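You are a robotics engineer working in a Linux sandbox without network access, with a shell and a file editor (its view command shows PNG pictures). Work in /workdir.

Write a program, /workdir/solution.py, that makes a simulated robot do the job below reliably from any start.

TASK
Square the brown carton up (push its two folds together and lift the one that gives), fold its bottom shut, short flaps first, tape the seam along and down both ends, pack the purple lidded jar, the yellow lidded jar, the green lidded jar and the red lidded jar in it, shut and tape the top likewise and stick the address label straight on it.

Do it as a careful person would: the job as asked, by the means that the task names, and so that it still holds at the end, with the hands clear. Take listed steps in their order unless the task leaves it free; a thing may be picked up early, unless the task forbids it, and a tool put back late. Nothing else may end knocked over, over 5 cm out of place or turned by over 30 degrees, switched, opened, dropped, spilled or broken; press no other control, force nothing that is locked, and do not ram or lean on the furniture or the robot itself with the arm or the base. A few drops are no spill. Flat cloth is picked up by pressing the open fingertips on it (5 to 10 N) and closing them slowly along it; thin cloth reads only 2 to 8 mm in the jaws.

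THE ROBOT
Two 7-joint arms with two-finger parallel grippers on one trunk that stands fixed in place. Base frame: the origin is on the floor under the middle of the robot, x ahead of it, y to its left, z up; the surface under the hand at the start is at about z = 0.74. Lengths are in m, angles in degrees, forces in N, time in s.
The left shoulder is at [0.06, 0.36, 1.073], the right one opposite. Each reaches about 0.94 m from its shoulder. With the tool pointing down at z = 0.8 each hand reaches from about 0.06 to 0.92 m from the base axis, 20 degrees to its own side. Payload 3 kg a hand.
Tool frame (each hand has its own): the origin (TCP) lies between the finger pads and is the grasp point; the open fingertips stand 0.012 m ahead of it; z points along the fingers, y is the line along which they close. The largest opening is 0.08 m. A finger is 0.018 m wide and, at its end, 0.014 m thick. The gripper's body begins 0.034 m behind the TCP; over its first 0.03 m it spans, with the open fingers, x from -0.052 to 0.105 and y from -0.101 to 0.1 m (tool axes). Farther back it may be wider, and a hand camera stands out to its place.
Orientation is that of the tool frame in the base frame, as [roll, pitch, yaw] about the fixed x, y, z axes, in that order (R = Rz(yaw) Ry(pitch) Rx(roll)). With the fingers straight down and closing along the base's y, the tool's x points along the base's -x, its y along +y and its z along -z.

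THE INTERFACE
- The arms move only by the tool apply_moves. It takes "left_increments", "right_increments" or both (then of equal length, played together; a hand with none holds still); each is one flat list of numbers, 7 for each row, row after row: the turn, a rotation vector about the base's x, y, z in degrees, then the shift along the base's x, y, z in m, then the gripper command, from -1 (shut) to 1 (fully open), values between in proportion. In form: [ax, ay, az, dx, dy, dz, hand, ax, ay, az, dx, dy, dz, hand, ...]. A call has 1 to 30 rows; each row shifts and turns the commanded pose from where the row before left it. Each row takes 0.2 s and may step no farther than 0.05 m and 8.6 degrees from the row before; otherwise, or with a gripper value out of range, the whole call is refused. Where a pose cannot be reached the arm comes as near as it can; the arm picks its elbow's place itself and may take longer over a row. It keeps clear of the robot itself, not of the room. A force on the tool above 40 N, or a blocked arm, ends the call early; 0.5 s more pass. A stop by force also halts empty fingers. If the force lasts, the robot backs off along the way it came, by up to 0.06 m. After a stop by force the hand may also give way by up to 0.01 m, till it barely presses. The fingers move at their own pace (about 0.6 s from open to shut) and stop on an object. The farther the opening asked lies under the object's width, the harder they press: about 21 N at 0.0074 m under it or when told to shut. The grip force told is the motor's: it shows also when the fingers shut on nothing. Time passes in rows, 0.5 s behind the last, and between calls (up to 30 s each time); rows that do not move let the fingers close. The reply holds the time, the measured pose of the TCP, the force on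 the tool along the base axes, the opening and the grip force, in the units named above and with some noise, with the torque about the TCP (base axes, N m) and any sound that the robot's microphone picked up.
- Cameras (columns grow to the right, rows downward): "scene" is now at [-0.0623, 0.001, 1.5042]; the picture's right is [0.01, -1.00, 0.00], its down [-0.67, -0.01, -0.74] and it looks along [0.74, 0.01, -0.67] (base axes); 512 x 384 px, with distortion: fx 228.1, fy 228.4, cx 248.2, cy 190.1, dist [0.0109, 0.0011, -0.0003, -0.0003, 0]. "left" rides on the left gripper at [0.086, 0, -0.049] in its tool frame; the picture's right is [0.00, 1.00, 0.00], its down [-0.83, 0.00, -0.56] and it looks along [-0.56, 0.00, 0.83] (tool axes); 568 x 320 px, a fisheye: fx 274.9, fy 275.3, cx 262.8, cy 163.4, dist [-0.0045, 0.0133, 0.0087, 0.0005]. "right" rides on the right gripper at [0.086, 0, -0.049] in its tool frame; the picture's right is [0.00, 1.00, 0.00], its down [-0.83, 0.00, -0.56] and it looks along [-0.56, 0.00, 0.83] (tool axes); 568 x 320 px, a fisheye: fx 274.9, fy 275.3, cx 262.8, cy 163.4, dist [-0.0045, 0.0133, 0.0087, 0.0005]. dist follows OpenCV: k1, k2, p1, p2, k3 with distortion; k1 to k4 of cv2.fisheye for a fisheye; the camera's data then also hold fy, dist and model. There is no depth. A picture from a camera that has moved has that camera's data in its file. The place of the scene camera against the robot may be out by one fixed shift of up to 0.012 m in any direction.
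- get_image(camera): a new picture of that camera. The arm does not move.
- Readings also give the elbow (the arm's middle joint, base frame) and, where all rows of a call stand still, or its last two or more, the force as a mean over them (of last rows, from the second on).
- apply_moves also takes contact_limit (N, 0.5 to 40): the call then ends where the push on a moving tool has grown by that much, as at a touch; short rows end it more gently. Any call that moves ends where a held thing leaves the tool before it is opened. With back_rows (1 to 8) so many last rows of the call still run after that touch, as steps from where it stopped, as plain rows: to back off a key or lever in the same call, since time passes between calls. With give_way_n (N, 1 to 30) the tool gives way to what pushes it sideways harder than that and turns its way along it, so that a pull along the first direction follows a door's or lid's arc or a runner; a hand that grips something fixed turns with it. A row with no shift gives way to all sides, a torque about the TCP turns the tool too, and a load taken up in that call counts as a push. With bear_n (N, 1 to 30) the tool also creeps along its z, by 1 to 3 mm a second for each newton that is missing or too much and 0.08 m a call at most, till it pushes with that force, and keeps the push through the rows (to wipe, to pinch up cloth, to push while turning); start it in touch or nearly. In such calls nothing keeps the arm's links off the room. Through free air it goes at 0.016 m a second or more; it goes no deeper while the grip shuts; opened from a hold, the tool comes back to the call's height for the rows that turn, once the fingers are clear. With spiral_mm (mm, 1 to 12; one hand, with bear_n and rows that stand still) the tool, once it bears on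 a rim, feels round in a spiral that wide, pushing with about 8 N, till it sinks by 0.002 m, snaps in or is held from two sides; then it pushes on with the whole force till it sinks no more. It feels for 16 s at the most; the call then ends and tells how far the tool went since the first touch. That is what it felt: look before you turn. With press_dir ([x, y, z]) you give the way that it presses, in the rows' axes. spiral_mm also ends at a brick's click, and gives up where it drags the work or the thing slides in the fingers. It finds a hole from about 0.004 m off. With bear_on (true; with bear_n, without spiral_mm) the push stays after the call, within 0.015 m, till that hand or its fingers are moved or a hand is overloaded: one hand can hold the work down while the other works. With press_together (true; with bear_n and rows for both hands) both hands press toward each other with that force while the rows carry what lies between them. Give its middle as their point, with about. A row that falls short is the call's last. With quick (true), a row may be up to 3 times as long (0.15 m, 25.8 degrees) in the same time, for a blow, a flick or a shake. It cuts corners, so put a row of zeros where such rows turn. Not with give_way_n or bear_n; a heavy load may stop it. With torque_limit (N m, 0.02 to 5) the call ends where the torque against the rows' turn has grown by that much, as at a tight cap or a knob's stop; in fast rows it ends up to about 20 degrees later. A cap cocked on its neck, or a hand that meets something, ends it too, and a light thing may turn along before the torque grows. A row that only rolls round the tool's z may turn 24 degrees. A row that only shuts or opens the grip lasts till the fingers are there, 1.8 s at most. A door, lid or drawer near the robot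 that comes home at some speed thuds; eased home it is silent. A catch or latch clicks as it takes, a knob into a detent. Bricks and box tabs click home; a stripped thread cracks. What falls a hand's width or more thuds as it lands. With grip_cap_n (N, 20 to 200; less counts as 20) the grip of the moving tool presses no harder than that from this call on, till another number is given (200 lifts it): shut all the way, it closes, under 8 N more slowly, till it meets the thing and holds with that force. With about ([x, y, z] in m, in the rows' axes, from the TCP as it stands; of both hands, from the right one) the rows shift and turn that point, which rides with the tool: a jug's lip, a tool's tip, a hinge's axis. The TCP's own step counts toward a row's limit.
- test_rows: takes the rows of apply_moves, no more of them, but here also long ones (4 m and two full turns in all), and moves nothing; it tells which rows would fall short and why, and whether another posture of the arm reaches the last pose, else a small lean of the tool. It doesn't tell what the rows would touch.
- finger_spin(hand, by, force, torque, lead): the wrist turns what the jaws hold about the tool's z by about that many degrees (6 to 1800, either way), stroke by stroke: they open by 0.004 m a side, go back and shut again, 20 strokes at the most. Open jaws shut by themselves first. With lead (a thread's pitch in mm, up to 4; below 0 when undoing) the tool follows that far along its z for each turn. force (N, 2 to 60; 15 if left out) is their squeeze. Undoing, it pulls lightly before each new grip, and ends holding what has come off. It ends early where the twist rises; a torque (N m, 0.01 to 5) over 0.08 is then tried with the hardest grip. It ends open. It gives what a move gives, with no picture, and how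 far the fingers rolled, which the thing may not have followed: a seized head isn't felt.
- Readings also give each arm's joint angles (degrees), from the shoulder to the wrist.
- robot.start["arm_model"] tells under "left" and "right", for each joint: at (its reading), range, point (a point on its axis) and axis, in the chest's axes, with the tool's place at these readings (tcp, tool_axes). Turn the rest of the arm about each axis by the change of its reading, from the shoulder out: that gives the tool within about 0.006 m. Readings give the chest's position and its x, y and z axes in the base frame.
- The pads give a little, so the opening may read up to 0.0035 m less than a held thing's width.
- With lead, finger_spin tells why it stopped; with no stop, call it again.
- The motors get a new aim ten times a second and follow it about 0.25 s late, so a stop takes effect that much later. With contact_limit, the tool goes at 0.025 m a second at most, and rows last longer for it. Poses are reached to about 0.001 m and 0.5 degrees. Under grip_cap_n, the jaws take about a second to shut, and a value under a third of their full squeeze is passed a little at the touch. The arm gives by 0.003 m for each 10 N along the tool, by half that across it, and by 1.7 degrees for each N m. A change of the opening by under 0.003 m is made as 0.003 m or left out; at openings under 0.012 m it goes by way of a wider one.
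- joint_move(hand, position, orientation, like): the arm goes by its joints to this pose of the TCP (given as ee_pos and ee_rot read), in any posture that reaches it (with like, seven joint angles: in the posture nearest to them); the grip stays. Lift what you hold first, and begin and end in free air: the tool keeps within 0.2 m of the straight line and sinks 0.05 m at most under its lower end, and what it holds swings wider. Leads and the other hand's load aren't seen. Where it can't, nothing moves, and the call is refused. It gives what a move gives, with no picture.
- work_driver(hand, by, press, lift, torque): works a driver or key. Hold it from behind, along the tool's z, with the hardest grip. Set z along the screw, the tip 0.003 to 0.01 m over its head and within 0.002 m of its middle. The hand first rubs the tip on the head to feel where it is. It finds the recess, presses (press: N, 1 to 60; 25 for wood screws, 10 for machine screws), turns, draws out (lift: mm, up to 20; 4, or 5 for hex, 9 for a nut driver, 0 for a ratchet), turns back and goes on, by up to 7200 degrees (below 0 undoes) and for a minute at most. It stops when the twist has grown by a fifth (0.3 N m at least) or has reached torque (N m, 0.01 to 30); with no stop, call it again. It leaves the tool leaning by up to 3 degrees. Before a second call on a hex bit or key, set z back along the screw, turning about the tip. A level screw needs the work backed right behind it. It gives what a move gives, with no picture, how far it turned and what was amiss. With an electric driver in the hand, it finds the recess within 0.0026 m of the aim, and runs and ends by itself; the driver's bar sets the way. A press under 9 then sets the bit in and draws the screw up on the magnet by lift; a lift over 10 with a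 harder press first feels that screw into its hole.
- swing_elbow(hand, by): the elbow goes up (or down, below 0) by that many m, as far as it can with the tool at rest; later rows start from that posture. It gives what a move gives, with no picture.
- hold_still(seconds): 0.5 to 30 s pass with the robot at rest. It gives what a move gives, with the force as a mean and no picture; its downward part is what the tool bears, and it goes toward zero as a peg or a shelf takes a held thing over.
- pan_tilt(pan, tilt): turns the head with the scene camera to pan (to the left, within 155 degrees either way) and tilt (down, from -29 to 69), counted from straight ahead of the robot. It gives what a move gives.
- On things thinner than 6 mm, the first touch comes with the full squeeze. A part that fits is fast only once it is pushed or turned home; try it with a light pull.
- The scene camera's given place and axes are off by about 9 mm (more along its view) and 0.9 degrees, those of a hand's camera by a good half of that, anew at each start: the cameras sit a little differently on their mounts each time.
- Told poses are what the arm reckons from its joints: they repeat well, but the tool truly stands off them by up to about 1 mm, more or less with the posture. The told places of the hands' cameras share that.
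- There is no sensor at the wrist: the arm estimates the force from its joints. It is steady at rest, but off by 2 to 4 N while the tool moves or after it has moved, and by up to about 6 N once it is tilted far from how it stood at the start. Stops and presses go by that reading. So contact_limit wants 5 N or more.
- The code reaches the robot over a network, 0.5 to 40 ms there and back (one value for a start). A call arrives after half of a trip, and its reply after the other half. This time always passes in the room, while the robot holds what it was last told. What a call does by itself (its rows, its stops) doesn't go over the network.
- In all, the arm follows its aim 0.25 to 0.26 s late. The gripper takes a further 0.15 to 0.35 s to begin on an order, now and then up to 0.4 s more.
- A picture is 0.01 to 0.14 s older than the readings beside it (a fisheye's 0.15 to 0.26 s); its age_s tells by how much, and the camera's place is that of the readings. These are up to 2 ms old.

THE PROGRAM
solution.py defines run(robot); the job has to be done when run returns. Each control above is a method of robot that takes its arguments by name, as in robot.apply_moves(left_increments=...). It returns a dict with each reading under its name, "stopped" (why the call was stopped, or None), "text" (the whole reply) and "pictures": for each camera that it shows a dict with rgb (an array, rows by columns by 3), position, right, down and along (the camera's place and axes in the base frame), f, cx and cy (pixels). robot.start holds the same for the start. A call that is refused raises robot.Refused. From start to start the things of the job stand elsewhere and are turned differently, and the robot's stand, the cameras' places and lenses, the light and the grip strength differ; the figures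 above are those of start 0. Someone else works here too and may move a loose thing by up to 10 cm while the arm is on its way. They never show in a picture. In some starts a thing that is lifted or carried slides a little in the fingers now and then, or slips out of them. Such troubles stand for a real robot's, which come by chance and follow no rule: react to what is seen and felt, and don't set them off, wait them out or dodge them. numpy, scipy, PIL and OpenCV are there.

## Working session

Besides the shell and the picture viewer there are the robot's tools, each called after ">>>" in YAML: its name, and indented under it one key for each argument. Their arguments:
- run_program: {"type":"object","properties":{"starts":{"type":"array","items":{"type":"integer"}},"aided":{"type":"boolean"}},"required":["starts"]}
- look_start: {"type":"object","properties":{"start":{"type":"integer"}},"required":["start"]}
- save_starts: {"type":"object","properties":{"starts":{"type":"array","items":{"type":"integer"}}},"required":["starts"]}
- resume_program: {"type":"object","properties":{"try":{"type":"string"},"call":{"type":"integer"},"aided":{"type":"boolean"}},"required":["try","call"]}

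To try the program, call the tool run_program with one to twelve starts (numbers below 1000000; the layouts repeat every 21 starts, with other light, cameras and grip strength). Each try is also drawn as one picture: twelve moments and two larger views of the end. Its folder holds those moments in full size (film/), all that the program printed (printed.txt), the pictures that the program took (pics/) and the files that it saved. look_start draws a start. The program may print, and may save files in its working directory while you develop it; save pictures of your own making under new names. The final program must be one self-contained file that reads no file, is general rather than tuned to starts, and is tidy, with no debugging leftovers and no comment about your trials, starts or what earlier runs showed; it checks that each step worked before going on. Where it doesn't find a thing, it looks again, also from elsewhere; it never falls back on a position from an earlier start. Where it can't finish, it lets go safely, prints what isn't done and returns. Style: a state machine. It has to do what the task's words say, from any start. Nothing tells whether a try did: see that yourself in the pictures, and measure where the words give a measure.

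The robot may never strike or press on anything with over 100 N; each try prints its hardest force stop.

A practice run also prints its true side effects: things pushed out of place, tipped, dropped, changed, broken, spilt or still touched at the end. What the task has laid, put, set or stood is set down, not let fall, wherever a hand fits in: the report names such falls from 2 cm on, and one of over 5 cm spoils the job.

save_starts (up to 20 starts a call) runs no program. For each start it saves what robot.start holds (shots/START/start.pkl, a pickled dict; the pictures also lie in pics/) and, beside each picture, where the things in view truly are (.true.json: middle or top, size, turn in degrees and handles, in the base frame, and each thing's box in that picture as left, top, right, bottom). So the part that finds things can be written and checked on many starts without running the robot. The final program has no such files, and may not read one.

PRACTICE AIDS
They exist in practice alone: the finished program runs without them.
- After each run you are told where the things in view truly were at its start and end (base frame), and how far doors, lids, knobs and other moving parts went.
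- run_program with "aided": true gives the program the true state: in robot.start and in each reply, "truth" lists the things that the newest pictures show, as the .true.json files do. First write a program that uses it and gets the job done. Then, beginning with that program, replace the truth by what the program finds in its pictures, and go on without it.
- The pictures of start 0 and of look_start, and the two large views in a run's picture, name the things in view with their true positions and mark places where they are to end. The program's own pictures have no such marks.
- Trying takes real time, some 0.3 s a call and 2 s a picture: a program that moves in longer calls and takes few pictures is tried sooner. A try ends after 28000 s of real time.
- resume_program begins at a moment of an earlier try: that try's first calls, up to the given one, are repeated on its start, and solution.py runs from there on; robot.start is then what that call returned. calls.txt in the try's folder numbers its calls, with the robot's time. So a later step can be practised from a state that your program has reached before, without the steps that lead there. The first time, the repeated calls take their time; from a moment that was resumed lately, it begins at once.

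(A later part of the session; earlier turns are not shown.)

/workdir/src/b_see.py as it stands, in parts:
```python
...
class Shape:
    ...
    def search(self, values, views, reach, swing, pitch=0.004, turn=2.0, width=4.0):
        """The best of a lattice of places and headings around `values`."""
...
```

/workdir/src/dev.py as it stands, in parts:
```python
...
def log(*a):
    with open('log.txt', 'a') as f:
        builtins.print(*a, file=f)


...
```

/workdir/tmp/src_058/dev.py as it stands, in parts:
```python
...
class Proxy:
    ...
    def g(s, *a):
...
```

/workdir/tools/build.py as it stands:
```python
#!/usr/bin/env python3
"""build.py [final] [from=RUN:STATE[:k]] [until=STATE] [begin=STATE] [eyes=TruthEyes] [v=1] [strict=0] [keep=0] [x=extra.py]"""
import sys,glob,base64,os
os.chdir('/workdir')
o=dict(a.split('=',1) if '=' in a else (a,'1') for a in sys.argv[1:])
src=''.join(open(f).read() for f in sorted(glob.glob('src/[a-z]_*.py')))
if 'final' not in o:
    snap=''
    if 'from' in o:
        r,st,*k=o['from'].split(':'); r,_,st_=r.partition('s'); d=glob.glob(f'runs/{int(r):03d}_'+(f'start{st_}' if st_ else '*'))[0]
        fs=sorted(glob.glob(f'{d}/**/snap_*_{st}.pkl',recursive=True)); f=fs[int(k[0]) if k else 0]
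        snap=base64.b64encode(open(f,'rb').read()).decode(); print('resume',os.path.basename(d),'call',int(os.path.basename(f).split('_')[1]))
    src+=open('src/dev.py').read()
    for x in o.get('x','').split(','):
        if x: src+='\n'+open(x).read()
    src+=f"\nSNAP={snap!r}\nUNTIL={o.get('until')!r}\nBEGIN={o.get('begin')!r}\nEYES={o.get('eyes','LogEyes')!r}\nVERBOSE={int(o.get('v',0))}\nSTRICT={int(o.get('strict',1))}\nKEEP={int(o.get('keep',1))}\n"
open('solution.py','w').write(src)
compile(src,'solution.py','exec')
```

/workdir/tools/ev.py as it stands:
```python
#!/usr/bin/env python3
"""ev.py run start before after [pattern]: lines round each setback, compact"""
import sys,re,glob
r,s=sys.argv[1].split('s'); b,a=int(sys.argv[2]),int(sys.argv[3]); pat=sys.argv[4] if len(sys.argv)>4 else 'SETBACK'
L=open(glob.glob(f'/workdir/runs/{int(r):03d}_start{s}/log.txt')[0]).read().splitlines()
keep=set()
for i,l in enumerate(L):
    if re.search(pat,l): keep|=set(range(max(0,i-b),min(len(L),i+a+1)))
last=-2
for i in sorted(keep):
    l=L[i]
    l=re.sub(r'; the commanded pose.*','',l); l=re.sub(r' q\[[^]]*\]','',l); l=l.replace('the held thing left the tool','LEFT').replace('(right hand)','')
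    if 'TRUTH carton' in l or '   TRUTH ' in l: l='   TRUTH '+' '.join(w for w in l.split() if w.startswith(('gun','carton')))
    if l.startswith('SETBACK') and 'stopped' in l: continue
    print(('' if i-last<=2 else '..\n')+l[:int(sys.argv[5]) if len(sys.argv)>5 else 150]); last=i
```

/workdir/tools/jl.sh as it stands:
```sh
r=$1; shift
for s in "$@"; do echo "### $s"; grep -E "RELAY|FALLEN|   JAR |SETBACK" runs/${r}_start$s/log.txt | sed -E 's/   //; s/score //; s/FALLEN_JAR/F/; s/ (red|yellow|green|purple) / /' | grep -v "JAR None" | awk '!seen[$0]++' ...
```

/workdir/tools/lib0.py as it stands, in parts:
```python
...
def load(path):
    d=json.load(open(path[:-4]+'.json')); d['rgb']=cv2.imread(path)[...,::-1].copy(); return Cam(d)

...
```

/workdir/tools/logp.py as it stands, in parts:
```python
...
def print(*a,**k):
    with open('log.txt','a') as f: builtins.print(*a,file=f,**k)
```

>>> run_program:
  starts: [52,53,54,55,56,57,58,59,60,61]
  aided: true

```text
start 52: the program ran to its end; ended at 3000 s after 1652 calls; force stops 0; side effects: none; picture: runs/078_start52/film.png
truly, at the start (base frame, m): purple lidded jar middle [0.772, 0.286, 0.782], turned -100.0 degrees; brown carton inside top [0.67, 0.018, 0.813], turned -111.0 degrees; yellow lidded jar middle [0.769, 0.196, 0.782], turned -82.0 degrees; green lidded jar middle [0.858, 0.283, 0.782], turned -87.0 degrees; red lidded jar middle [0.855, 0.193, 0.782], turned -104.0 degrees; address label middle [0.852, -0.276, 0.815], turned -87.0 degrees; brown carton right bottom flap middle [0.576, -0.123, 0.744], turned to -0.0 degrees (shut 90.0, open 0.0); brown carton back bottom flap middle [0.581, -0.098, 0.751], turned to 0.0 degrees (shut 90.0, open 0.0); brown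 carton back wall middle [0.662, -0.128, 0.751], turned to 178.0 degrees (shut 90.0, open 0.0); brown carton back top flap middle [0.743, -0.159, 0.751], turned to 0.0 degrees (shut 90.0, open 0.0); brown carton front bottom flap middle [0.631, 0.033, 0.742], turned to 0.0 degrees (shut 90.0, open 0.0); brown carton left bottom flap middle [0.644, 0.055, 0.748], turned to 0.0 degrees (shut 90.0, open 0.0); brown carton left wall middle [0.721, 0.026, 0.748], turned to 2.0 degrees (shut 90.0, open 0.0); brown carton front top flap middle [0.792, -0.029, 0.742], turned to 0.0 degrees (shut 90.0, open 0.0); red tape gun middle [0.746, -0.448, 0.769], turned 20.0 degrees; brown carton left top flap middle [0.798, -0.004, 0.748], turned to 0.0 degrees (shut 90.0, open 0.0)
truly, at the end (base frame, m): brown carton middle [0.635, -0.149, 0.792], turned 171.0 degrees; address label middle [0.639, -0.106, 0.845], turned -98.0 degrees; brown carton front top flap middle [0.64, -0.114, 0.843], turned to 90.3 degrees (shut 90.0, open 0.0); brown carton right top flap middle [0.582, -0.067, 0.839], turned to 89.9 degrees (shut 90.0, open 0.0); brown carton right wall middle [0.547, -0.063, 0.792], turned to 87.5 degrees (shut 90.0, open 0.0); brown carton left top flap middle [0.703, -0.088, 0.839], turned to 89.9 degrees (shut 90.0, open 0.0); brown carton back top flap middle [0.645, -0.042, 0.843], turned to 90.2 degrees (shut 90.0, open 0.0); brown carton left wall middle [0.738, -0.092, 0.792], turned to 87.5 degrees (shut 90.0, open 0.0); red tape gun middle [0.752, -0.448, 0.769], turned 18.0 degrees; brown carton back wall middle [0.65, -0.006, 0.792], turned to 92.5 degrees (shut 90.0, open 0.0); parcel board middle [0.813, 0.24, 0.745], turned -92.0 degrees
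truly, parts that move: brown carton right bottom flap turns from 90 (shut) to 0 (open) degrees: -0 at the start, -0 to 100 on the way, 89.7 at the end; brown carton back bottom flap turns from 90 (shut) to 0 (open) degrees: 0 at the start, -89.6 to 90.5 on the way, 90 at the end; brown carton back wall turns from 90 (shut) to 0 (open) degrees: 178 at the start, 46.5 to 178 on the way, 92.5 at the end; brown carton back top flap turns from 90 (shut) to 0 (open) degrees: 0 at the start, -118.2 to 90.5 on the way, 90.2 at the end; brown carton front bottom flap turns from 90 (shut) to 0 (open) degrees: 0 at the start, -89.9 to 90.3 on the way, 90 at the end; brown carton left bottom flap turns from 90 (shut) to 0 (open) degrees: 0 at the start, 0 to 105.4 on the way, 89.7 at the end; brown carton left wall turns from 90 (shut) to 0 (open) degrees: 2 at the start, 2 to 89.6 on the way, 87.5 at the end; brown carton front top flap turns from 90 (shut) to 0 (open) degrees: 0 at the start, -118 to 90.3 on the way, 90.3 at the end

start 53: the program ran to its end; ended at 2931 s after 1653 calls; force stops 0; side effects: none; picture: runs/078_start53/film.png
truly, at the start (base frame, m): brown carton middle [0.742, 0.018, 0.742], turned -88.0 degrees; purple lidded jar middle [0.761, 0.285, 0.782], turned -100.0 degrees; brown carton inside top [0.697, 0.016, 0.813], turned -88.0 degrees; yellow lidded jar middle [0.757, 0.195, 0.782], turned -82.0 degrees; green lidded jar middle [0.846, 0.282, 0.782], turned -87.0 degrees; red lidded jar middle [0.843, 0.192, 0.782], turned -104.0 degrees; address label middle [0.822, -0.276, 0.815], turned -92.0 degrees; brown carton back bottom flap middle [0.661, -0.125, 0.751], turned to 0.0 degrees (shut 90.0, open 0.0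); brown carton back wall middle [0.747, -0.122, 0.751], turned to 178.0 degrees (shut 90.0, open 0.0); label feeder middle [0.848, -0.277, 0.777], turned -92.0 degrees; red tape gun middle [0.756, -0.464, 0.769], turned 3.0 degrees; brown carton back top flap middle [0.834, -0.118, 0.751], turned to 0.0 degrees (shut 90.0, open 0.0); brown carton front bottom flap middle [0.655, 0.014, 0.742], turned to 0.0 degrees (shut 90.0, open 0.0); brown carton left bottom flap middle [0.658, 0.04, 0.748], turned to 0.0 degrees (shut 90.0, open 0.0); brown carton left wall middle [0.741, 0.043, 0.748], turned to 2.0 degrees (shut 90.0, open 0.0)
truly, at the end (base frame, m): brown carton middle [0.636, -0.151, 0.792], turned 171.0 degrees; address label middle [0.638, -0.109, 0.845], turned -98.0 degrees; brown carton front top flap middle [0.641, -0.116, 0.843], turned to 90.2 degrees (shut 90.0, open 0.0); brown carton right top flap middle [0.583, -0.069, 0.839], turned to 89.9 degrees (shut 90.0, open 0.0); brown carton right wall middle [0.547, -0.065, 0.792], turned to 87.4 degrees (shut 90.0, open 0.0); brown carton left top flap middle [0.703, -0.09, 0.839], turned to 89.9 degrees (shut 90.0, open 0.0); brown carton back top flap middle [0.645, -0.043, 0.843], turned to 90.2 degrees (shut 90.0, open 0.0); brown carton left wall middle [0.739, -0.094, 0.792], turned to 87.4 degrees (shut 90.0, open 0.0); brown carton back wall middle [0.651, -0.008, 0.792], turned to 92.6 degrees (shut 90.0, open 0.0); parcel board middle [0.802, 0.238, 0.745], turned -92.0 degrees; red tape gun middle [0.762, -0.468, 0.769], turned 2.0 degrees; label feeder middle [0.848, -0.277, 0.777], turned -92.0 degrees
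truly, parts that move: brown carton back bottom flap turns from 90 (shut) to 0 (open) degrees: 0 at the start, -89.2 to 90.5 on the way, 90 at the end; brown carton back wall turns from 90 (shut) to 0 (open) degrees: 178 at the start, 46.5 to 178 on the way, 92.6 at the end; brown carton back top flap turns from 90 (shut) to 0 (open) degrees: 0 at the start, -117.7 to 90.5 on the way, 90.2 at the end; brown carton front bottom flap turns from 90 (shut) to 0 (open) degrees: 0 at the start, -90.2 to 90.3 on the way, 90 at the end; brown carton left bottom flap turns from 90 (shut) to 0 (open) degrees: 0 at the start, 0 to 105.1 on the way, 89.7 at the end; brown carton left wall turns from 90 (shut) to 0 (open) degrees: 2 at the start, 2 to 133.5 on the way, 87.4 at the end; brown carton right bottom flap turns from 90 (shut) to 0 (open) degrees: -0 at the start, -0 to 99.5 on the way, 89.7 at the end; brown carton left top flap turns from 90 (shut) to 0 (open) degrees: 0 at the start, -102.3 to 101.2 on the way, 89.9 at the end

start 54: the program ran to its end; ended at 2852 s after 1595 calls; force stops 0; side effects: none; picture: runs/078_start54/film.png
truly, at the start (base frame, m): brown carton middle [0.736, 0.008, 0.742], turned -91.0 degrees; purple lidded jar middle [0.78, 0.314, 0.782], turned -116.0 degrees; brown carton inside top [0.691, 0.008, 0.813], turned -91.0 degrees; yellow lidded jar middle [0.752, 0.229, 0.782], turned -98.0 degrees; green lidded jar middle [0.862, 0.288, 0.782], turned -103.0 degrees; red lidded jar middle [0.834, 0.202, 0.782], turned -120.0 degrees; address label middle [0.84, -0.289, 0.815], turned -95.0 degrees; brown carton back bottom flap middle [0.646, -0.131, 0.751], turned to 0.0 degrees (shut 90.0, open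 0.0); brown carton right bottom flap middle [0.65, -0.156, 0.744], turned to -0.0 degrees (shut 90.0, open 0.0); brown carton front bottom flap middle [0.649, 0.009, 0.742], turned to 0.0 degrees (shut 90.0, open 0.0); brown carton left bottom flap middle [0.654, 0.034, 0.748], turned to 0.0 degrees (shut 90.0, open 0.0); brown carton back wall middle [0.733, -0.132, 0.751], turned to 178.0 degrees (shut 90.0, open 0.0); parcel board middle [0.807, 0.258, 0.745], turned -108.0 degrees; brown carton left wall middle [0.736, 0.033, 0.748], turned to 2.0 degrees (shut 90.0, open 0.0); brown carton back top flap middle [0.819, -0.134, 0.751], turned to 0.0 degrees (shut 90.0, open 0.0); brown carton front top flap middle [0.822, 0.006, 0.742], turned to 0.0 degrees (shut 90.0, open 0.0)
truly, at the end (base frame, m): brown carton middle [0.638, -0.151, 0.792], turned 172.0 degrees; address label middle [0.64, -0.107, 0.845], turned -98.0 degrees; brown carton front top flap middle [0.643, -0.116, 0.843], turned to 90.3 degrees (shut 90.0, open 0.0); brown carton right top flap middle [0.585, -0.07, 0.839], turned to 89.9 degrees (shut 90.0, open 0.0); brown carton right wall middle [0.55, -0.066, 0.792], turned to 87.8 degrees (shut 90.0, open 0.0); brown carton back top flap middle [0.648, -0.044, 0.843], turned to 90.2 degrees (shut 90.0, open 0.0); brown carton left top flap middle [0.706, -0.09, 0.839], turned to 89.9 degrees (shut 90.0, open 0.0); brown carton left wall middle [0.741, -0.094, 0.792], turned to 87.8 degrees (shut 90.0, open 0.0); red tape gun middle [0.753, -0.426, 0.769], turned 9.0 degrees; brown carton back wall middle [0.653, -0.008, 0.792], turned to 92.2 degrees (shut 90.0, open 0.0); parcel board middle [0.807, 0.258, 0.745], turned -108.0 degrees
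truly, parts that move: brown carton back bottom flap turns from 90 (shut) to 0 (open) degrees: 0 at the start, -89.5 to 90.5 on the way, 90 at the end; brown carton right bottom flap turns from 90 (shut) to 0 (open) degrees: -0 at the start, -0 to 99.1 on the way, 89.7 at the end; brown carton front bottom flap turns from 90 (shut) to 0 (open) degrees: 0 at the start, -88.5 to 90.3 on the way, 90 at the end; brown carton left bottom flap turns from 90 (shut) to 0 (open) degrees: 0 at the start, 0 to 106.2 on the way, 89.7 at the end; brown carton back wall turns from 90 (shut) to 0 (open) degrees: 178 at the start, 46 to 178 on the way, 92.2 at the end; brown carton left wall turns from 90 (shut) to 0 (open) degrees: 2 at the start, 2 to 90.3 on the way, 87.8 at the end; brown carton back top flap turns from 90 (shut) to 0 (open) degrees: 0 at the start, -119.1 to 90.6 on the way, 90.2 at the end; brown carton front top flap turns from 90 (shut) to 0 (open) degrees: 0 at the start, -118.7 to 90.3 on the way, 90.3 at the end
Setback in check_tape: the left hand fell short of its aim

start 55: the program ran to its end; ended at 2919 s after 1652 calls; force stops 0; side effects: none; picture: runs/078_start55/film.png
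truly, at the start (base frame, m): brown carton middle [0.724, 0.005, 0.742], turned -101.0 degrees; purple lidded jar middle [0.766, 0.316, 0.782], turned -115.0 degrees; brown carton inside top [0.68, 0.014, 0.813], turned -101.0 degrees; yellow lidded jar middle [0.739, 0.23, 0.782], turned -97.0 degrees; green lidded jar middle [0.848, 0.29, 0.782], turned -102.0 degrees; red lidded jar middle [0.821, 0.204, 0.782], turned -119.0 degrees; address label middle [0.834, -0.292, 0.815], turned -90.0 degrees; brown carton back bottom flap middle [0.613, -0.116, 0.751], turned to 0.0 degrees (shut 90.0, open 0.0); brown carton back wall middle [0.698, -0.132, 0.751], turned to 178.0 degrees (shut 90.0, open 0.0); brown carton front bottom flap middle [0.639, 0.022, 0.742], turned to 0.0 degrees (shut 90.0, open 0.0); brown carton left bottom flap middle [0.648, 0.045, 0.748], turned to 0.0 degrees (shut 90.0, open 0.0); brown carton left wall middle [0.729, 0.03, 0.748], turned to 2.0 degrees (shut 90.0, open 0.0); brown carton back top flap middle [0.782, -0.148, 0.751], turned to 0.0 degrees (shut 90.0, open 0.0); brown carton front top flap middle [0.809, -0.011, 0.742], turned to 0.0 degrees (shut 90.0, open 0.0); brown carton left top flap middle [0.81, 0.015, 0.748], turned to 0.0 degrees (shut 90.0, open 0.0); parcel board middle [0.793, 0.26, 0.745], turned -107.0 degrees
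truly, at the end (base frame, m): brown carton middle [0.64, -0.15, 0.792], turned 172.0 degrees; address label middle [0.641, -0.105, 0.845], turned -98.0 degrees; brown carton front top flap middle [0.644, -0.115, 0.843], turned to 90.3 degrees (shut 90.0, open 0.0); brown carton right top flap middle [0.586, -0.069, 0.839], turned to 89.9 degrees (shut 90.0, open 0.0); brown carton right wall middle [0.55, -0.066, 0.792], turned to 87.5 degrees (shut 90.0, open 0.0); brown carton back top flap middle [0.648, -0.043, 0.843], turned to 90.2 degrees (shut 90.0, open 0.0); brown carton left top flap middle [0.707, -0.088, 0.839], turned to 89.9 degrees (shut 90.0, open 0.0); red tape gun middle [0.748, -0.421, 0.769], turned 10.0 degrees; brown carton left wall middle [0.742, -0.091, 0.792], turned to 87.5 degrees (shut 90.0, open 0.0); brown carton back wall middle [0.653, -0.007, 0.792], turned to 92.5 degrees (shut 90.0, open 0.0); parcel board middle [0.793, 0.26, 0.745], turned -107.0 degrees
truly, parts that move: brown carton back bottom flap turns from 90 (shut) to 0 (open) degrees: 0 at the start, -89.4 to 90.6 on the way, 90 at the end; brown carton back wall turns from 90 (shut) to 0 (open) degrees: 178 at the start, 46 to 178 on the way, 92.5 at the end; brown carton front bottom flap turns from 90 (shut) to 0 (open) degrees: 0 at the start, -88.7 to 90.3 on the way, 90 at the end; brown carton left bottom flap turns from 90 (shut) to 0 (open) degrees: 0 at the start, 0 to 105 on the way, 89.7 at the end; brown carton left wall turns from 90 (shut) to 0 (open) degrees: 2 at the start, 2 to 90.1 on the way, 87.5 at the end; brown carton back top flap turns from 90 (shut) to 0 (open) degrees: 0 at the start, -119.1 to 90.3 on the way, 90.2 at the end; brown carton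 front top flap turns from 90 (shut) to 0 (open) degrees: 0 at the start, -118.9 to 90.3 on the way, 90.3 at the end; brown carton left top flap turns from 90 (shut) to 0 (open) degrees: 0 at the start, -101.8 to 102.6 on the way, 89.9 at the end

start 56: the program ran to its end; ended at 2917 s after 1651 calls; force stops 0; side effects: none; picture: runs/078_start56/film.png
truly, at the start (base frame, m): brown carton middle [0.728, 0.019, 0.742], turned -101.0 degrees; purple lidded jar middle [0.762, 0.29, 0.782], turned -98.0 degrees; brown carton inside top [0.684, 0.028, 0.813], turned -101.0 degrees; yellow lidded jar middle [0.762, 0.2, 0.782], turned -80.0 degrees; green lidded jar middle [0.848, 0.29, 0.782], turned -85.0 degrees; red lidded jar middle [0.848, 0.2, 0.782], turned -102.0 degrees; address label middle [0.85, -0.278, 0.815], turned -96.0 degrees; brown carton back bottom flap middle [0.615, -0.101, 0.751], turned to 0.0 degrees (shut 90.0, open 0.0); brown carton back wall middle [0.7, -0.118, 0.751], turned to 178.0 degrees (shut 90.0, open 0.0); brown carton back top flap middle [0.784, -0.136, 0.751], turned to 0.0 degrees (shut 90.0, open 0.0); brown carton front bottom flap middle [0.643, 0.036, 0.742], turned to 0.0 degrees (shut 90.0, open 0.0); brown carton left bottom flap middle [0.652, 0.06, 0.748], turned to 0.0 degrees (shut 90.0, open 0.0); brown carton left wall middle [0.733, 0.043, 0.748], turned to 2.0 degrees (shut 90.0, open 0.0); label feeder middle [0.876, -0.281, 0.777], turned -96.0 degrees; brown carton front top flap middle [0.812, 0.001, 0.742], turned to 0.0 degrees (shut 90.0, open 0.0); brown carton left top flap middle [0.813, 0.027, 0.748], turned to 0.0 degrees (shut 90.0, open 0.0)
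truly, at the end (base frame, m): brown carton middle [0.631, -0.152, 0.792], turned 171.0 degrees; address label middle [0.635, -0.108, 0.845], turned -99.0 degrees; brown carton front top flap middle [0.637, -0.117, 0.843], turned to 90.3 degrees (shut 90.0, open 0.0); brown carton right top flap middle [0.579, -0.07, 0.839], turned to 89.9 degrees (shut 90.0, open 0.0); brown carton right wall middle [0.544, -0.066, 0.792], turned to 87.5 degrees (shut 90.0, open 0.0); brown carton left top flap middle [0.7, -0.092, 0.839], turned to 89.9 degrees (shut 90.0, open 0.0); brown carton back top flap middle [0.642, -0.045, 0.843], turned to 90.2 degrees (shut 90.0, open 0.0); brown carton left wall middle [0.735, -0.096, 0.792], turned to 87.5 degrees (shut 90.0, open 0.0); brown carton back wall middle [0.648, -0.009, 0.792], turned to 92.5 degrees (shut 90.0, open 0.0); red tape gun middle [0.766, -0.441, 0.769], turned -5.0 degrees; parcel board middle [0.805, 0.245, 0.745], turned -90.0 degrees
truly, parts that move: brown carton back bottom flap turns from 90 (shut) to 0 (open) degrees: 0 at the start, -88 to 90.3 on the way, 90 at the end; brown carton back wall turns from 90 (shut) to 0 (open) degrees: 178 at the start, 47.1 to 178 on the way, 92.5 at the end; brown carton back top flap turns from 90 (shut) to 0 (open) degrees: 0 at the start, -117.7 to 90.5 on the way, 90.2 at the end; brown carton front bottom flap turns from 90 (shut) to 0 (open) degrees: 0 at the start, -89.2 to 90.3 on the way, 90 at the end; brown carton left bottom flap turns from 90 (shut) to 0 (open) degrees: 0 at the start, 0 to 102.2 on the way, 89.7 at the end; brown carton left wall turns from 90 (shut) to 0 (open) degrees: 2 at the start, 2 to 89 on the way, 87.5 at the end; brown carton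 front top flap turns from 90 (shut) to 0 (open) degrees: 0 at the start, -117.2 to 90.3 on the way, 90.3 at the end; brown carton left top flap turns from 90 (shut) to 0 (open) degrees: 0 at the start, -100.1 to 99 on the way, 89.9 at the end

start 57: the program ran to its end; ended at 2936 s after 1650 calls; force stops 0; side effects: none; picture: runs/078_start57/film.png
truly, at the start (base frame, m): brown carton middle [0.723, 0.021, 0.742], turned -97.0 degrees; purple lidded jar middle [0.756, 0.284, 0.782], turned -88.0 degrees; brown carton inside top [0.678, 0.027, 0.813], turned -97.0 degrees; yellow lidded jar middle [0.772, 0.195, 0.782], turned -70.0 degrees; green lidded jar middle [0.84, 0.3, 0.782], turned -75.0 degrees; red lidded jar middle [0.857, 0.211, 0.782], turned -92.0 degrees; address label middle [0.852, -0.296, 0.815], turned -89.0 degrees; brown carton back bottom flap middle [0.619, -0.106, 0.751], turned to 0.0 degrees (shut 90.0, open 0.0); brown carton back wall middle [0.704, -0.117, 0.751], turned to 178.0 degrees (shut 90.0, open 0.0); brown carton back top flap middle [0.79, -0.129, 0.751], turned to 0.0 degrees (shut 90.0, open 0.0); brown carton left bottom flap middle [0.644, 0.057, 0.748], turned to 0.0 degrees (shut 90.0, open 0.0); label feeder middle [0.878, -0.295, 0.777], turned -89.0 degrees; parcel board middle [0.806, 0.248, 0.745], turned -80.0 degrees; red tape gun middle [0.753, -0.443, 0.769], turned 0.0 degrees; brown carton front bottom flap middle [0.637, 0.033, 0.742], turned to 0.0 degrees (shut 90.0, open 0.0); brown carton left wall middle [0.726, 0.046, 0.748], turned to 2.0 degrees (shut 90.0, open 0.0)
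truly, at the end (base frame, m): brown carton middle [0.635, -0.149, 0.792], turned 171.0 degrees; address label middle [0.639, -0.105, 0.845], turned -98.0 degrees; brown carton front top flap middle [0.64, -0.114, 0.843], turned to 90.2 degrees (shut 90.0, open 0.0); brown carton right top flap middle [0.582, -0.067, 0.839], turned to 89.9 degrees (shut 90.0, open 0.0); brown carton right wall middle [0.547, -0.063, 0.792], turned to 87.4 degrees (shut 90.0, open 0.0); brown carton left top flap middle [0.703, -0.089, 0.839], turned to 89.9 degrees (shut 90.0, open 0.0); brown carton back top flap middle [0.645, -0.042, 0.843], turned to 90.2 degrees (shut 90.0, open 0.0); brown carton left wall middle [0.738, -0.092, 0.792], turned to 87.4 degrees (shut 90.0, open 0.0); brown carton back wall middle [0.65, -0.007, 0.792], turned to 92.6 degrees (shut 90.0, open 0.0); red tape gun middle [0.755, -0.441, 0.769], turned 2.0 degrees; parcel board middle [0.806, 0.247, 0.745], turned -80.0 degrees
truly, parts that move: brown carton back bottom flap turns from 90 (shut) to 0 (open) degrees: 0 at the start, -89 to 90.5 on the way, 90 at the end; brown carton back wall turns from 90 (shut) to 0 (open) degrees: 178 at the start, 47.2 to 178 on the way, 92.6 at the end; brown carton back top flap turns from 90 (shut) to 0 (open) degrees: 0 at the start, -119.1 to 90.5 on the way, 90.2 at the end; brown carton left bottom flap turns from 90 (shut) to 0 (open) degrees: 0 at the start, 0 to 103.6 on the way, 89.7 at the end; brown carton front bottom flap turns from 90 (shut) to 0 (open) degrees: 0 at the start, -89.4 to 90.3 on the way, 90 at the end; brown carton left wall turns from 90 (shut) to 0 (open) degrees: 2 at the start, 2 to 132.8 on the way, 87.4 at the end; brown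 carton right bottom flap turns from 90 (shut) to 0 (open) degrees: -0 at the start, -0 to 101.2 on the way, 89.7 at the end; brown carton right wall turns from 90 (shut) to 0 (open) degrees: 2 at the start, 2 to 132.8 on the way, 87.4 at the end

start 58: the program ran to its end; ended at 1486 s after 780 calls; force stops 0; side effects: none; picture: runs/078_start58/film.png
truly, at the start (base frame, m): brown carton middle [0.716, 0.044, 0.742], turned -108.0 degrees; purple lidded jar middle [0.767, 0.31, 0.782], turned -100.0 degrees; brown carton inside top [0.674, 0.057, 0.813], turned -108.0 degrees; yellow lidded jar middle [0.764, 0.22, 0.782], turned -82.0 degrees; green lidded jar middle [0.853, 0.307, 0.782], turned -87.0 degrees; red lidded jar middle [0.85, 0.217, 0.782], turned -104.0 degrees; address label middle [0.832, -0.296, 0.815], turned -81.0 degrees; brown carton back bottom flap middle [0.591, -0.063, 0.751], turned to 0.0 degrees (shut 90.0, open 0.0); brown carton back wall middle [0.674, -0.09, 0.751], turned to 178.0 degrees (shut 90.0, open 0.0); brown carton back top flap middle [0.756, -0.116, 0.751], turned to 0.0 degrees (shut 90.0, open 0.0); brown carton front bottom flap middle [0.634, 0.07, 0.742], turned to 0.0 degrees (shut 90.0, open 0.0); brown carton left bottom flap middle [0.645, 0.093, 0.748], turned to 0.0 degrees (shut 90.0, open 0.0); brown carton left wall middle [0.724, 0.068, 0.748], turned to 2.0 degrees (shut 90.0, open 0.0); parcel board middle [0.809, 0.264, 0.745], turned -92.0 degrees; brown carton front top flap middle [0.798, 0.018, 0.742], turned to 0.0 degrees (shut 90.0, open 0.0); brown carton left top flap middle [0.802, 0.043, 0.748], turned to 0.0 degrees (shut 90.0, open 0.0)
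truly, at the end (base frame, m): brown carton middle [0.637, -0.154, 0.792], turned 172.0 degrees; address label middle [0.64, -0.109, 0.845], turned -98.0 degrees; brown carton front top flap middle [0.642, -0.119, 0.843], turned to 90.3 degrees (shut 90.0, open 0.0); brown carton right top flap middle [0.584, -0.073, 0.839], turned to 89.9 degrees (shut 90.0, open 0.0); brown carton right wall middle [0.548, -0.069, 0.792], turned to 87.8 degrees (shut 90.0, open 0.0); brown carton back top flap middle [0.647, -0.046, 0.843], turned to 90.2 degrees (shut 90.0, open 0.0); brown carton left top flap middle [0.705, -0.092, 0.839], turned to 89.9 degrees (shut 90.0, open 0.0); brown carton left wall middle [0.74, -0.096, 0.792], turned to 87.8 degrees (shut 90.0, open 0.0); brown carton back wall middle [0.652, -0.011, 0.792], turned to 92.2 degrees (shut 90.0, open 0.0); parcel board middle [0.809, 0.264, 0.745], turned -92.0 degrees; red tape gun middle [0.764, -0.47, 0.769], turned 7.0 degrees
truly, parts that move: brown carton back bottom flap turns from 90 (shut) to 0 (open) degrees: 0 at the start, -89.4 to 90.5 on the way, 90 at the end; brown carton back wall turns from 90 (shut) to 0 (open) degrees: 178 at the start, 46.6 to 178 on the way, 92.2 at the end; brown carton back top flap turns from 90 (shut) to 0 (open) degrees: 0 at the start, -119.6 to 90.6 on the way, 90.2 at the end; brown carton front bottom flap turns from 90 (shut) to 0 (open) degrees: 0 at the start, -88.6 to 90.3 on the way, 90 at the end; brown carton left bottom flap turns from 90 (shut) to 0 (open) degrees: 0 at the start, 0 to 104 on the way, 89.7 at the end; brown carton left wall turns from 90 (shut) to 0 (open) degrees: 2 at the start, 2 to 89.9 on the way, 87.8 at the end; brown carton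 front top flap turns from 90 (shut) to 0 (open) degrees: 0 at the start, -118.1 to 90.3 on the way, 90.3 at the end; brown carton left top flap turns from 90 (shut) to 0 (open) degrees: 0 at the start, -101.5 to 102.1 on the way, 89.9 at the end

start 59: the program ran to its end; ended at 2928 s after 1652 calls; force stops 0; side effects: none; picture: runs/078_start59/film.png
truly, at the start (base frame, m): brown carton middle [0.74, -0.002, 0.742], turned -104.0 degrees; purple lidded jar middle [0.757, 0.291, 0.782], turned -97.0 degrees; brown carton inside top [0.696, 0.009, 0.813], turned -104.0 degrees; yellow lidded jar middle [0.759, 0.201, 0.782], turned -79.0 degrees; green lidded jar middle [0.843, 0.293, 0.782], turned -84.0 degrees; red lidded jar middle [0.844, 0.203, 0.782], turned -101.0 degrees; address label middle [0.843, -0.29, 0.815], turned -88.0 degrees; brown carton back bottom flap middle [0.623, -0.117, 0.751], turned to 0.0 degrees (shut 90.0, open 0.0); brown carton back wall middle [0.707, -0.138, 0.751], turned to 178.0 degrees (shut 90.0, open 0.0); brown carton right bottom flap middle [0.621, -0.143, 0.744], turned to -0.0 degrees (shut 90.0, open 0.0); brown carton back top flap middle [0.791, -0.158, 0.751], turned to 0.0 degrees (shut 90.0, open 0.0); brown carton front bottom flap middle [0.656, 0.019, 0.742], turned to 0.0 degrees (shut 90.0, open 0.0); brown carton left bottom flap middle [0.665, 0.042, 0.748], turned to 0.0 degrees (shut 90.0, open 0.0); brown carton left wall middle [0.745, 0.023, 0.748], turned to 2.0 degrees (shut 90.0, open 0.0); brown carton front top flap middle [0.823, -0.022, 0.742], turned to 0.0 degrees (shut 90.0, open 0.0); brown carton left top flap middle [0.826, 0.003, 0.748], turned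 to 0.0 degrees (shut 90.0, open 0.0)
truly, at the end (base frame, m): brown carton middle [0.633, -0.152, 0.792], turned 172.0 degrees; address label middle [0.637, -0.108, 0.845], turned -99.0 degrees; brown carton front top flap middle [0.638, -0.117, 0.843], turned to 90.3 degrees (shut 90.0, open 0.0); brown carton right top flap middle [0.58, -0.07, 0.839], turned to 89.9 degrees (shut 90.0, open 0.0); brown carton right wall middle [0.545, -0.067, 0.792], turned to 87.5 degrees (shut 90.0, open 0.0); brown carton back top flap middle [0.643, -0.044, 0.843], turned to 90.2 degrees (shut 90.0, open 0.0); brown carton left top flap middle [0.701, -0.09, 0.839], turned to 89.9 degrees (shut 90.0, open 0.0); brown carton left wall middle [0.736, -0.094, 0.792], turned to 87.5 degrees (shut 90.0, open 0.0); brown carton back wall middle [0.648, -0.009, 0.792], turned to 92.5 degrees (shut 90.0, open 0.0); red tape gun middle [0.76, -0.452, 0.769], turned 2.0 degrees; parcel board middle [0.801, 0.247, 0.745], turned -89.0 degrees
truly, parts that move: brown carton back bottom flap turns from 90 (shut) to 0 (open) degrees: 0 at the start, -90 to 90.5 on the way, 90 at the end; brown carton back wall turns from 90 (shut) to 0 (open) degrees: 178 at the start, 46.6 to 178 on the way, 92.5 at the end; brown carton right bottom flap turns from 90 (shut) to 0 (open) degrees: -0 at the start, -0 to 100.1 on the way, 89.7 at the end; brown carton back top flap turns from 90 (shut) to 0 (open) degrees: 0 at the start, -119.6 to 90.5 on the way, 90.2 at the end; brown carton front bottom flap turns from 90 (shut) to 0 (open) degrees: 0 at the start, -89.4 to 90.3 on the way, 90 at the end; brown carton left bottom flap turns from 90 (shut) to 0 (open) degrees: 0 at the start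, 0 to 106.9 on the way, 89.7 at the end; brown carton left wall turns from 90 (shut) to 0 (open) degrees: 2 at the start, 2 to 89.8 on the way, 87.5 at the end; brown carton front top flap turns from 90 (shut) to 0 (open) degrees: 0 at the start, -119.1 to 90.3 on the way, 90.3 at the end

start 60: the program ran to its end; ended at 1666 s after 905 calls; force stops 0; side effects: none; picture: runs/078_start60/film.png
truly, at the start (base frame, m): brown carton middle [0.729, 0.015, 0.742], turned -96.0 degrees; purple lidded jar middle [0.762, 0.29, 0.782], turned -98.0 degrees; brown carton inside top [0.685, 0.02, 0.813], turned -96.0 degrees; yellow lidded jar middle [0.762, 0.2, 0.782], turned -80.0 degrees; green lidded jar middle [0.848, 0.29, 0.782], turned -85.0 degrees; red lidded jar middle [0.848, 0.2, 0.782], turned -102.0 degrees; address label middle [0.841, -0.3, 0.815], turned -84.0 degrees; brown carton back bottom flap middle [0.63, -0.115, 0.751], turned to 0.0 degrees (shut 90.0, open 0.0); brown carton back wall middle [0.716, -0.124, 0.751], turned to 178.0 degrees (shut 90.0, open 0.0); brown carton front bottom flap middle [0.644, 0.024, 0.742], turned to 0.0 degrees (shut 90.0, open 0.0); brown carton left bottom flap middle [0.65, 0.049, 0.748], turned to 0.0 degrees (shut 90.0, open 0.0); brown carton back top flap middle [0.801, -0.132, 0.751], turned to 0.0 degrees (shut 90.0, open 0.0); parcel board middle [0.805, 0.245, 0.745], turned -90.0 degrees; brown carton left wall middle [0.732, 0.04, 0.748], turned to 2.0 degrees (shut 90.0, open 0.0); brown carton front top flap middle [0.815, 0.007, 0.742], turned to 0.0 degrees (shut 90.0, open 0.0); brown carton left top flap middle [0.814, 0.032, 0.748], turned to 0.0 degrees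 (shut 90.0, open 0.0)
truly, at the end (base frame, m): brown carton middle [0.632, -0.151, 0.792], turned 172.0 degrees; address label middle [0.634, -0.107, 0.845], turned -97.0 degrees; brown carton front top flap middle [0.637, -0.116, 0.843], turned to 90.3 degrees (shut 90.0, open 0.0); brown carton right top flap middle [0.579, -0.071, 0.839], turned to 89.9 degrees (shut 90.0, open 0.0); brown carton right wall middle [0.543, -0.067, 0.792], turned to 87.9 degrees (shut 90.0, open 0.0); brown carton left top flap middle [0.7, -0.089, 0.839], turned to 89.9 degrees (shut 90.0, open 0.0); brown carton back top flap middle [0.642, -0.044, 0.843], turned to 90.2 degrees (shut 90.0, open 0.0); brown carton left wall middle [0.735, -0.093, 0.792], turned to 87.9 degrees (shut 90.0, open 0.0); red tape gun middle [0.749, -0.422, 0.769], turned 10.0 degrees; brown carton back wall middle [0.646, -0.009, 0.792], turned to 92.1 degrees (shut 90.0, open 0.0); parcel board middle [0.805, 0.245, 0.745], turned -90.0 degrees
truly, parts that move: brown carton back bottom flap turns from 90 (shut) to 0 (open) degrees: 0 at the start, -88.9 to 90.5 on the way, 90 at the end; brown carton back wall turns from 90 (shut) to 0 (open) degrees: 178 at the start, 46.9 to 178 on the way, 92.1 at the end; brown carton front bottom flap turns from 90 (shut) to 0 (open) degrees: 0 at the start, -88.4 to 90.3 on the way, 90 at the end; brown carton left bottom flap turns from 90 (shut) to 0 (open) degrees: 0 at the start, 0 to 104.3 on the way, 89.7 at the end; brown carton back top flap turns from 90 (shut) to 0 (open) degrees: 0 at the start, -117.8 to 90.5 on the way, 90.2 at the end; brown carton left wall turns from 90 (shut) to 0 (open) degrees: 2 at the start, 2 to 89.4 on the way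, 87.9 at the end; brown carton front top flap turns from 90 (shut) to 0 (open) degrees: 0 at the start, -118.6 to 90.3 on the way, 90.3 at the end; brown carton left top flap turns from 90 (shut) to 0 (open) degrees: 0 at the start, -102.1 to 99.7 on the way, 89.9 at the end
Setback in tape_far_end: stopped in row 15 (right hand): the held thing left the tool; the commanded pose is now the measured one
Setback in take_gun: stopped in row 14 (right hand): the held thing left the tool; the commanded pose is now the measured one

start 61: the program ran to its end; ended at 2912 s after 1650 calls; force stops 0; side effects: none; picture: runs/078_start61/film.png
truly, at the start (base frame, m): brown carton middle [0.75, 0.02, 0.742], turned -90.0 degrees; purple lidded jar middle [0.762, 0.29, 0.782], turned -98.0 degrees; brown carton inside top [0.705, 0.02, 0.813], turned -90.0 degrees; yellow lidded jar middle [0.762, 0.2, 0.782], turned -80.0 degrees; green lidded jar middle [0.848, 0.29, 0.782], turned -85.0 degrees; red lidded jar middle [0.848, 0.2, 0.782], turned -102.0 degrees; address label middle [0.859, -0.31, 0.815], turned -90.0 degrees; brown carton back bottom flap middle [0.664, -0.12, 0.751], turned to 0.0 degrees (shut 90.0, open 0.0); brown carton front bottom flap middle [0.664, 0.02, 0.742], turned to 0.0 degrees (shut 90.0, open 0.0); brown carton left bottom flap middle [0.668, 0.045, 0.748], turned to 0.0 degrees (shut 90.0, open 0.0); brown carton back wall middle [0.75, -0.12, 0.751], turned to 178.0 degrees (shut 90.0, open 0.0); parcel board middle [0.805, 0.245, 0.745], turned -90.0 degrees; brown carton left wall middle [0.75, 0.045, 0.748], turned to 2.0 degrees (shut 90.0, open 0.0)
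truly, at the end (base frame, m): brown carton middle [0.626, -0.151, 0.792], turned 173.0 degrees; address label middle [0.629, -0.108, 0.845], turned -97.0 degrees; brown carton front top flap middle [0.63, -0.116, 0.843], turned to 90.2 degrees (shut 90.0, open 0.0); brown carton right top flap middle [0.572, -0.072, 0.839], turned to 89.9 degrees (shut 90.0, open 0.0); brown carton right wall middle [0.537, -0.069, 0.792], turned to 88.7 degrees (shut 90.0, open 0.0); brown carton back top flap middle [0.635, -0.044, 0.843], turned to 90.2 degrees (shut 90.0, open 0.0); brown carton left top flap middle [0.693, -0.088, 0.839], turned to 89.9 degrees (shut 90.0, open 0.0); brown carton left wall middle [0.729, -0.091, 0.792], turned to 88.7 degrees (shut 90.0, open 0.0); red tape gun middle [0.746, -0.425, 0.769], turned 10.0 degrees; brown carton back wall middle [0.639, -0.008, 0.792], turned to 91.3 degrees (shut 90.0, open 0.0); parcel board middle [0.805, 0.245, 0.745], turned -90.0 degrees
truly, parts that move: brown carton back bottom flap turns from 90 (shut) to 0 (open) degrees: 0 at the start, -89.3 to 90.6 on the way, 90 at the end; brown carton front bottom flap turns from 90 (shut) to 0 (open) degrees: 0 at the start, -89.5 to 90.3 on the way, 90 at the end; brown carton left bottom flap turns from 90 (shut) to 0 (open) degrees: 0 at the start, 0 to 104.1 on the way, 89.7 at the end; brown carton back wall turns from 90 (shut) to 0 (open) degrees: 178 at the start, 47.1 to 178 on the way, 91.3 at the end; brown carton left wall turns from 90 (shut) to 0 (open) degrees: 2 at the start, 2 to 89.4 on the way, 88.7 at the end; brown carton right bottom flap turns from 90 (shut) to 0 (open) degrees: -0 at the start, -0 to 100.7 on the way, 89.7 at the end;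 brown carton back top flap turns from 90 (shut) to 0 (open) degrees: 0 at the start, -118.3 to 90.6 on the way, 90.2 at the end; brown carton right top flap turns from 90 (shut) to 0 (open) degrees: -0 at the start, -119.9 to 101.1 on the way, 89.9 at the end
```

```bash
cd /workdir; for s in 58 60 54; do echo "### $s"; awk '/LOOP OVER|SETBACK/{p=1} p&&/^==|GUN |TRUTH|LOOP|SETBACK/{print} /== (turn_over|fetch_label|take_stock)/{p=0}' runs/078_start$s/log.txt | sed -E 's/\(after call [0-9]+\)//; s/; the commanded.*//' | cut -c1-150 | tr '\n' '|' | cut -c1-2200; echo; done; python3 tools/ev.py 78s54 4 0 "fell short" 260; grep -h -B1 "fell short" runs/078_start54/log.txt | grep -o "q\[[^]]*\]"
```

```text
### 58
   LOOP OVER after 7|== seize_gun |   GUN [586,-502,769] ypr [-1,0,0] score [[0.57]] ERR [1.6,-1.3,0.0,-0.2]|== bring_gun |== seize_gun |   GUN [673,-498,769] ypr [7,0,0] score [[0.58]] |== take_stock |   LOOP OVER after 1|== seize_gun |   GUN [588,-510,769] ypr [1,0,0] score [[0.57]] |== bring_gun |== seize_gun |   GUN [674,-501,769] ypr [7,0,0] score [[0.58]] |== take_stock |

### 60
SETBACK tape_far_end stopped in row 15 (right hand): the held thing left the tool|   TRUTH carton[649,-144,861]y-3t90 purple[762,290,782]y-98t0 yellow[762,200,782]y-80t0 green[848,290,782]y-85t0 red[848,200,782]y-102t0 label[841,-30|== recover |   LOOP OVER after 5|== take_stock |SETBACK take_gun stopped in row 14 (right hand): the held thing left the tool|   TRUTH carton[633,-150,792]y172t90 purple[595,-103,779]y170t0 yellow[605,-43,779]y18t0 green[670,-115,779]y-178t0 label[841,-300,815]y-84t0 gun[621,|== recover |   LOOP OVER after 6|== take_stock |

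### 54
   LOOP OVER after 18|== seize_gun |   GUN [573,-468,769] ypr [0,0,0] score [[0.56]] ERR [2.4,-1.6,0.0,-0.4]|== bring_gun |== seize_gun |   GUN [664,-460,769] ypr [9,0,0] score [[0.58]] |== take_stock |SETBACK check_tape the left hand fell short of its aim|   TRUTH carton[659,-150,861]y-4t90 purple[780,314,782]y-116t0 yellow[752,229,782]y-98t0 green[862,288,782]y-103t0 red[834,202,782]y-120t0 label[840,-|== recover |== take_stock |

..
   CARTON [666,-79] yaw -3.8 skew -1.7 [90,90,90,90] score [[0.46]] ERR [0.1,-0.6,0.1]
== check_tape (after call 701)
   TAPED 1.0 score [0.61] 
702 t1246 check_tape:1527 |L [592,-10,1036] F[0.6,0.7,1.4] g79.6 |R [710,-142,1033] F[2.0,0.0,1.9] g80.0 >> left hand out of reach, approached as far as the arm can: row 7 (row 7: the arm would meet the other arm; short by 0.005 m and 4.0 degrees)
SETBACK check_tape the left hand fell short of its aim
```

```bash
cd /workdir; python3 - <<'E'
import glob,re,pickle,numpy as np
for d in sorted(glob.glob('runs/06[1-9]_*')+glob.glob('runs/07*')):
    try: L=open(d+'/log.txt').read().splitlines()
    except: continue
    out=[]
    s0=sorted(glob.glob(d+'/snap_0000*'))
    if not s0: continue
    T0=pickle.load(open(s0[0],'rb'))['things']
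    def xy(l): return np.array(list(map(int,re.search(r'\[(-?\d+),(-?\d+)',l).groups())))
    fl=[l for l in L if l.startswith('   FLAT [')]
    t=T0.get('brown carton') or T0.get('brown carton inside')
    if fl and 'brown carton' in T0:
        e=xy(fl[0])-1000*np.array(T0['brown carton']['centre'][:2])
        if np.abs(e).max()>8: out.append(f'flat moved {np.round(e)}')
    for c in ('purple','yellow','green','red'):
        js=[l for l in L if l.startswith(f'   JAR {c} [') and ',814]' in l][:6]
        if js and c+' lidded jar' in T0 and 'take_jar' in '\n'.join(L) and not d.startswith(('runs/073','runs/074','runs/075')):
            e=max(np.abs(xy(l)-1000*np.array(T0[c+' lidded jar']['centre'][:2])).max() for l in js)
            if e>12: out.append(f'{c} {e:.0f}')
    gs=[l for l in L if l.startswith('   GUN')][:2]
    if len(gs)==2 and 'None' not in gs[0]+gs[1] and np.abs(xy(gs[0])-xy(gs[1])).max()>10: out.append(f'gun {xy(gs[0])} {xy(gs[1])}')
    if out: print(d,out)
print('done')
E
```

```text
done
```

```bash
cd /workdir; for s in 52 53 55 58; do awk '/== fetch_label/{p=1} /== smooth_label/{p=0} p' runs/078_start$s/log.txt | grep -oE "\|R [^|]*" | grep -oE "g[0-9.]+" | tr '\n' ' '; echo; done; awk '/== fetch_label/{p=1} /== smooth_label/{p=0} p' runs/078_start52/log.txt | cut -c1-130; grep -h "g0\.[0-9]" runs/078_start52/log.txt | grep -oE "g0\.[0-9]" | sort | uniq -c; python3 tools/build.py from=72s42:fetch_label
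```

```text
g80.0 g30.4 g30.4 g30.4 g30.4 g30.4 g16.6 g16.6 g0.2 g0.2 g0.2 g0.2 g0.2 g13.9 g14.3 g14.3 
g79.9 g30.4 g30.4 g30.4 g30.4 g30.4 g16.5 g16.5 g0.3 g0.3 g0.3 g0.3 g0.3 g13.9 g14.2 g14.2 
g79.9 g29.6 g29.6 g29.6 g29.6 g29.6 g15.6 g15.6 g0.3 g0.3 g0.3 g0.3 g0.3 g13.9 g14.3 g14.3 
g80.1 g30.2 g30.2 g30.2 g30.2 g30.2 g16.1 g16.1 g0.3 g0.3 g0.3 g0.3 g0.3 g14.0 g14.3 g14.3 
== fetch_label (after call 1614)
1615 t2895 find:1019 |R [660,-290,980] F[0.6,-0.2,0.1] g80.0
   LABEL [851,-276] yaw 3.6 score [[0.79]] ERR [-1.3,0.2,0.6]
1618 t2901 fetch_label:1690 |L [672,120,985] F[-1.6,1.2,-2.1] g79.8 |R [600,-331,999] F[0.2,0.8,-0.4] g30.4
1619 t2904 fetch_label:1691 |R [739,-284,953] F[-2.3,0.2,0.7] g30.4
1620 t2906 fetch_label:1692 |R [759,-282,893] F[-0.9,-2.1,1.2] g30.4
   LABEL [850,-275] yaw 3.6 score [[0.79]] ERR [-1.5,0.6,0.6]
1623 t2908 fetch_label:1697 |R [764,-280,824] F[-0.2,-0.6,0.9] g30.4
1624 t2910 fetch_label:1698 |R [799,-280,824] F[-2.3,-0.1,0.3] g30.4
1625 t2911 fetch_label:1699 |R [799,-280,824] F[-2.5,-1.1,0.8] g16.6
1626 t2913 fetch_label:1700 |R [805,-279,844] F[-2.9,-1.3,0.3] g16.6
1627 t2915 fetch_label:1701 |R [804,-279,843] F[-5.5,-2.3,0.5] g0.2
1628 t2919 fetch_label:1702 |R [769,-282,973] F[-1.1,-1.4,0.3] g0.2
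== lay_label (after call 1628)
1629 t2921 lay_label:1714 |R [615,-103,982] F[-1.2,-0.5,0.2] g0.2
1630 t2928 lay_label:1715 |R [590,-99,875] F[-1.2,-1.4,1.1] g0.2
1631 t2929 lay_label:1715 |R [588,-99,868] F[0.7,-2.8,1.2] g0.2
1632 t2933 lay_label:1717 |L [680,-110,863] F[-1.0,1.0,-1.1] g0.0 NEAR [hands l.box-body 12]
1633 t2934 press_down:1294 |L [679,-110,860] F[-1.3,1.5,2.2] g0.0 NEAR [hands l.box-body 11]
1634 t2935 press_down:1294 |L [679,-110,860] F[-2.4,1.9,6.1] g0.0 NEAR [hands l.box-body 11]
1635 t2936 lay_label:1720 |R [587,-98,869] F[1.2,0.4,4.3] g13.9 NEAR [hands r.body-box 11]
1636 t2941 lay_label:1721 |R [534,-90,881] F[-0.7,-0.4,2.0] g14.3 NEAR [hands r.body-box 12]
1637 t2943 lay_label:1722 |L [680,-111,906] F[-1.0,1.0,-1.8] g0.0 |R [485,-82,972] F[-1.7,-0.3,0.8] g14.3
1638 t2947 lay_label:1723 |L [642,125,985] F[-0.5,0.0,-0.5] g80.0
    159 g0.0
      5 g0.2
resume 072_start42 call 470
```

```bash
cd /workdir; python3 - <<'E'
import glob,re,collections
lab=collections.Counter(); emp=collections.Counter()
for f in sorted(glob.glob('runs/0[5-7]*/log.txt')):
    st=None
    for l in open(f):
        if l.startswith('=='): st=l.split()[1]
        m=re.search(r'\|R [^|]* g(0\.\d)',l)
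        if m and st in ('fetch_label','lay_label'): lab[m.group(1)]+=1
        elif m and st in ('splay_long','splay_short','square_up','fold_long'): emp[m.group(1)]+=1
print(lab,emp)
E
```

```text
Counter({'0.3': 70, '0.2': 50, '0.4': 35, '0.5': 11}) Counter({'0.0': 3345})
```

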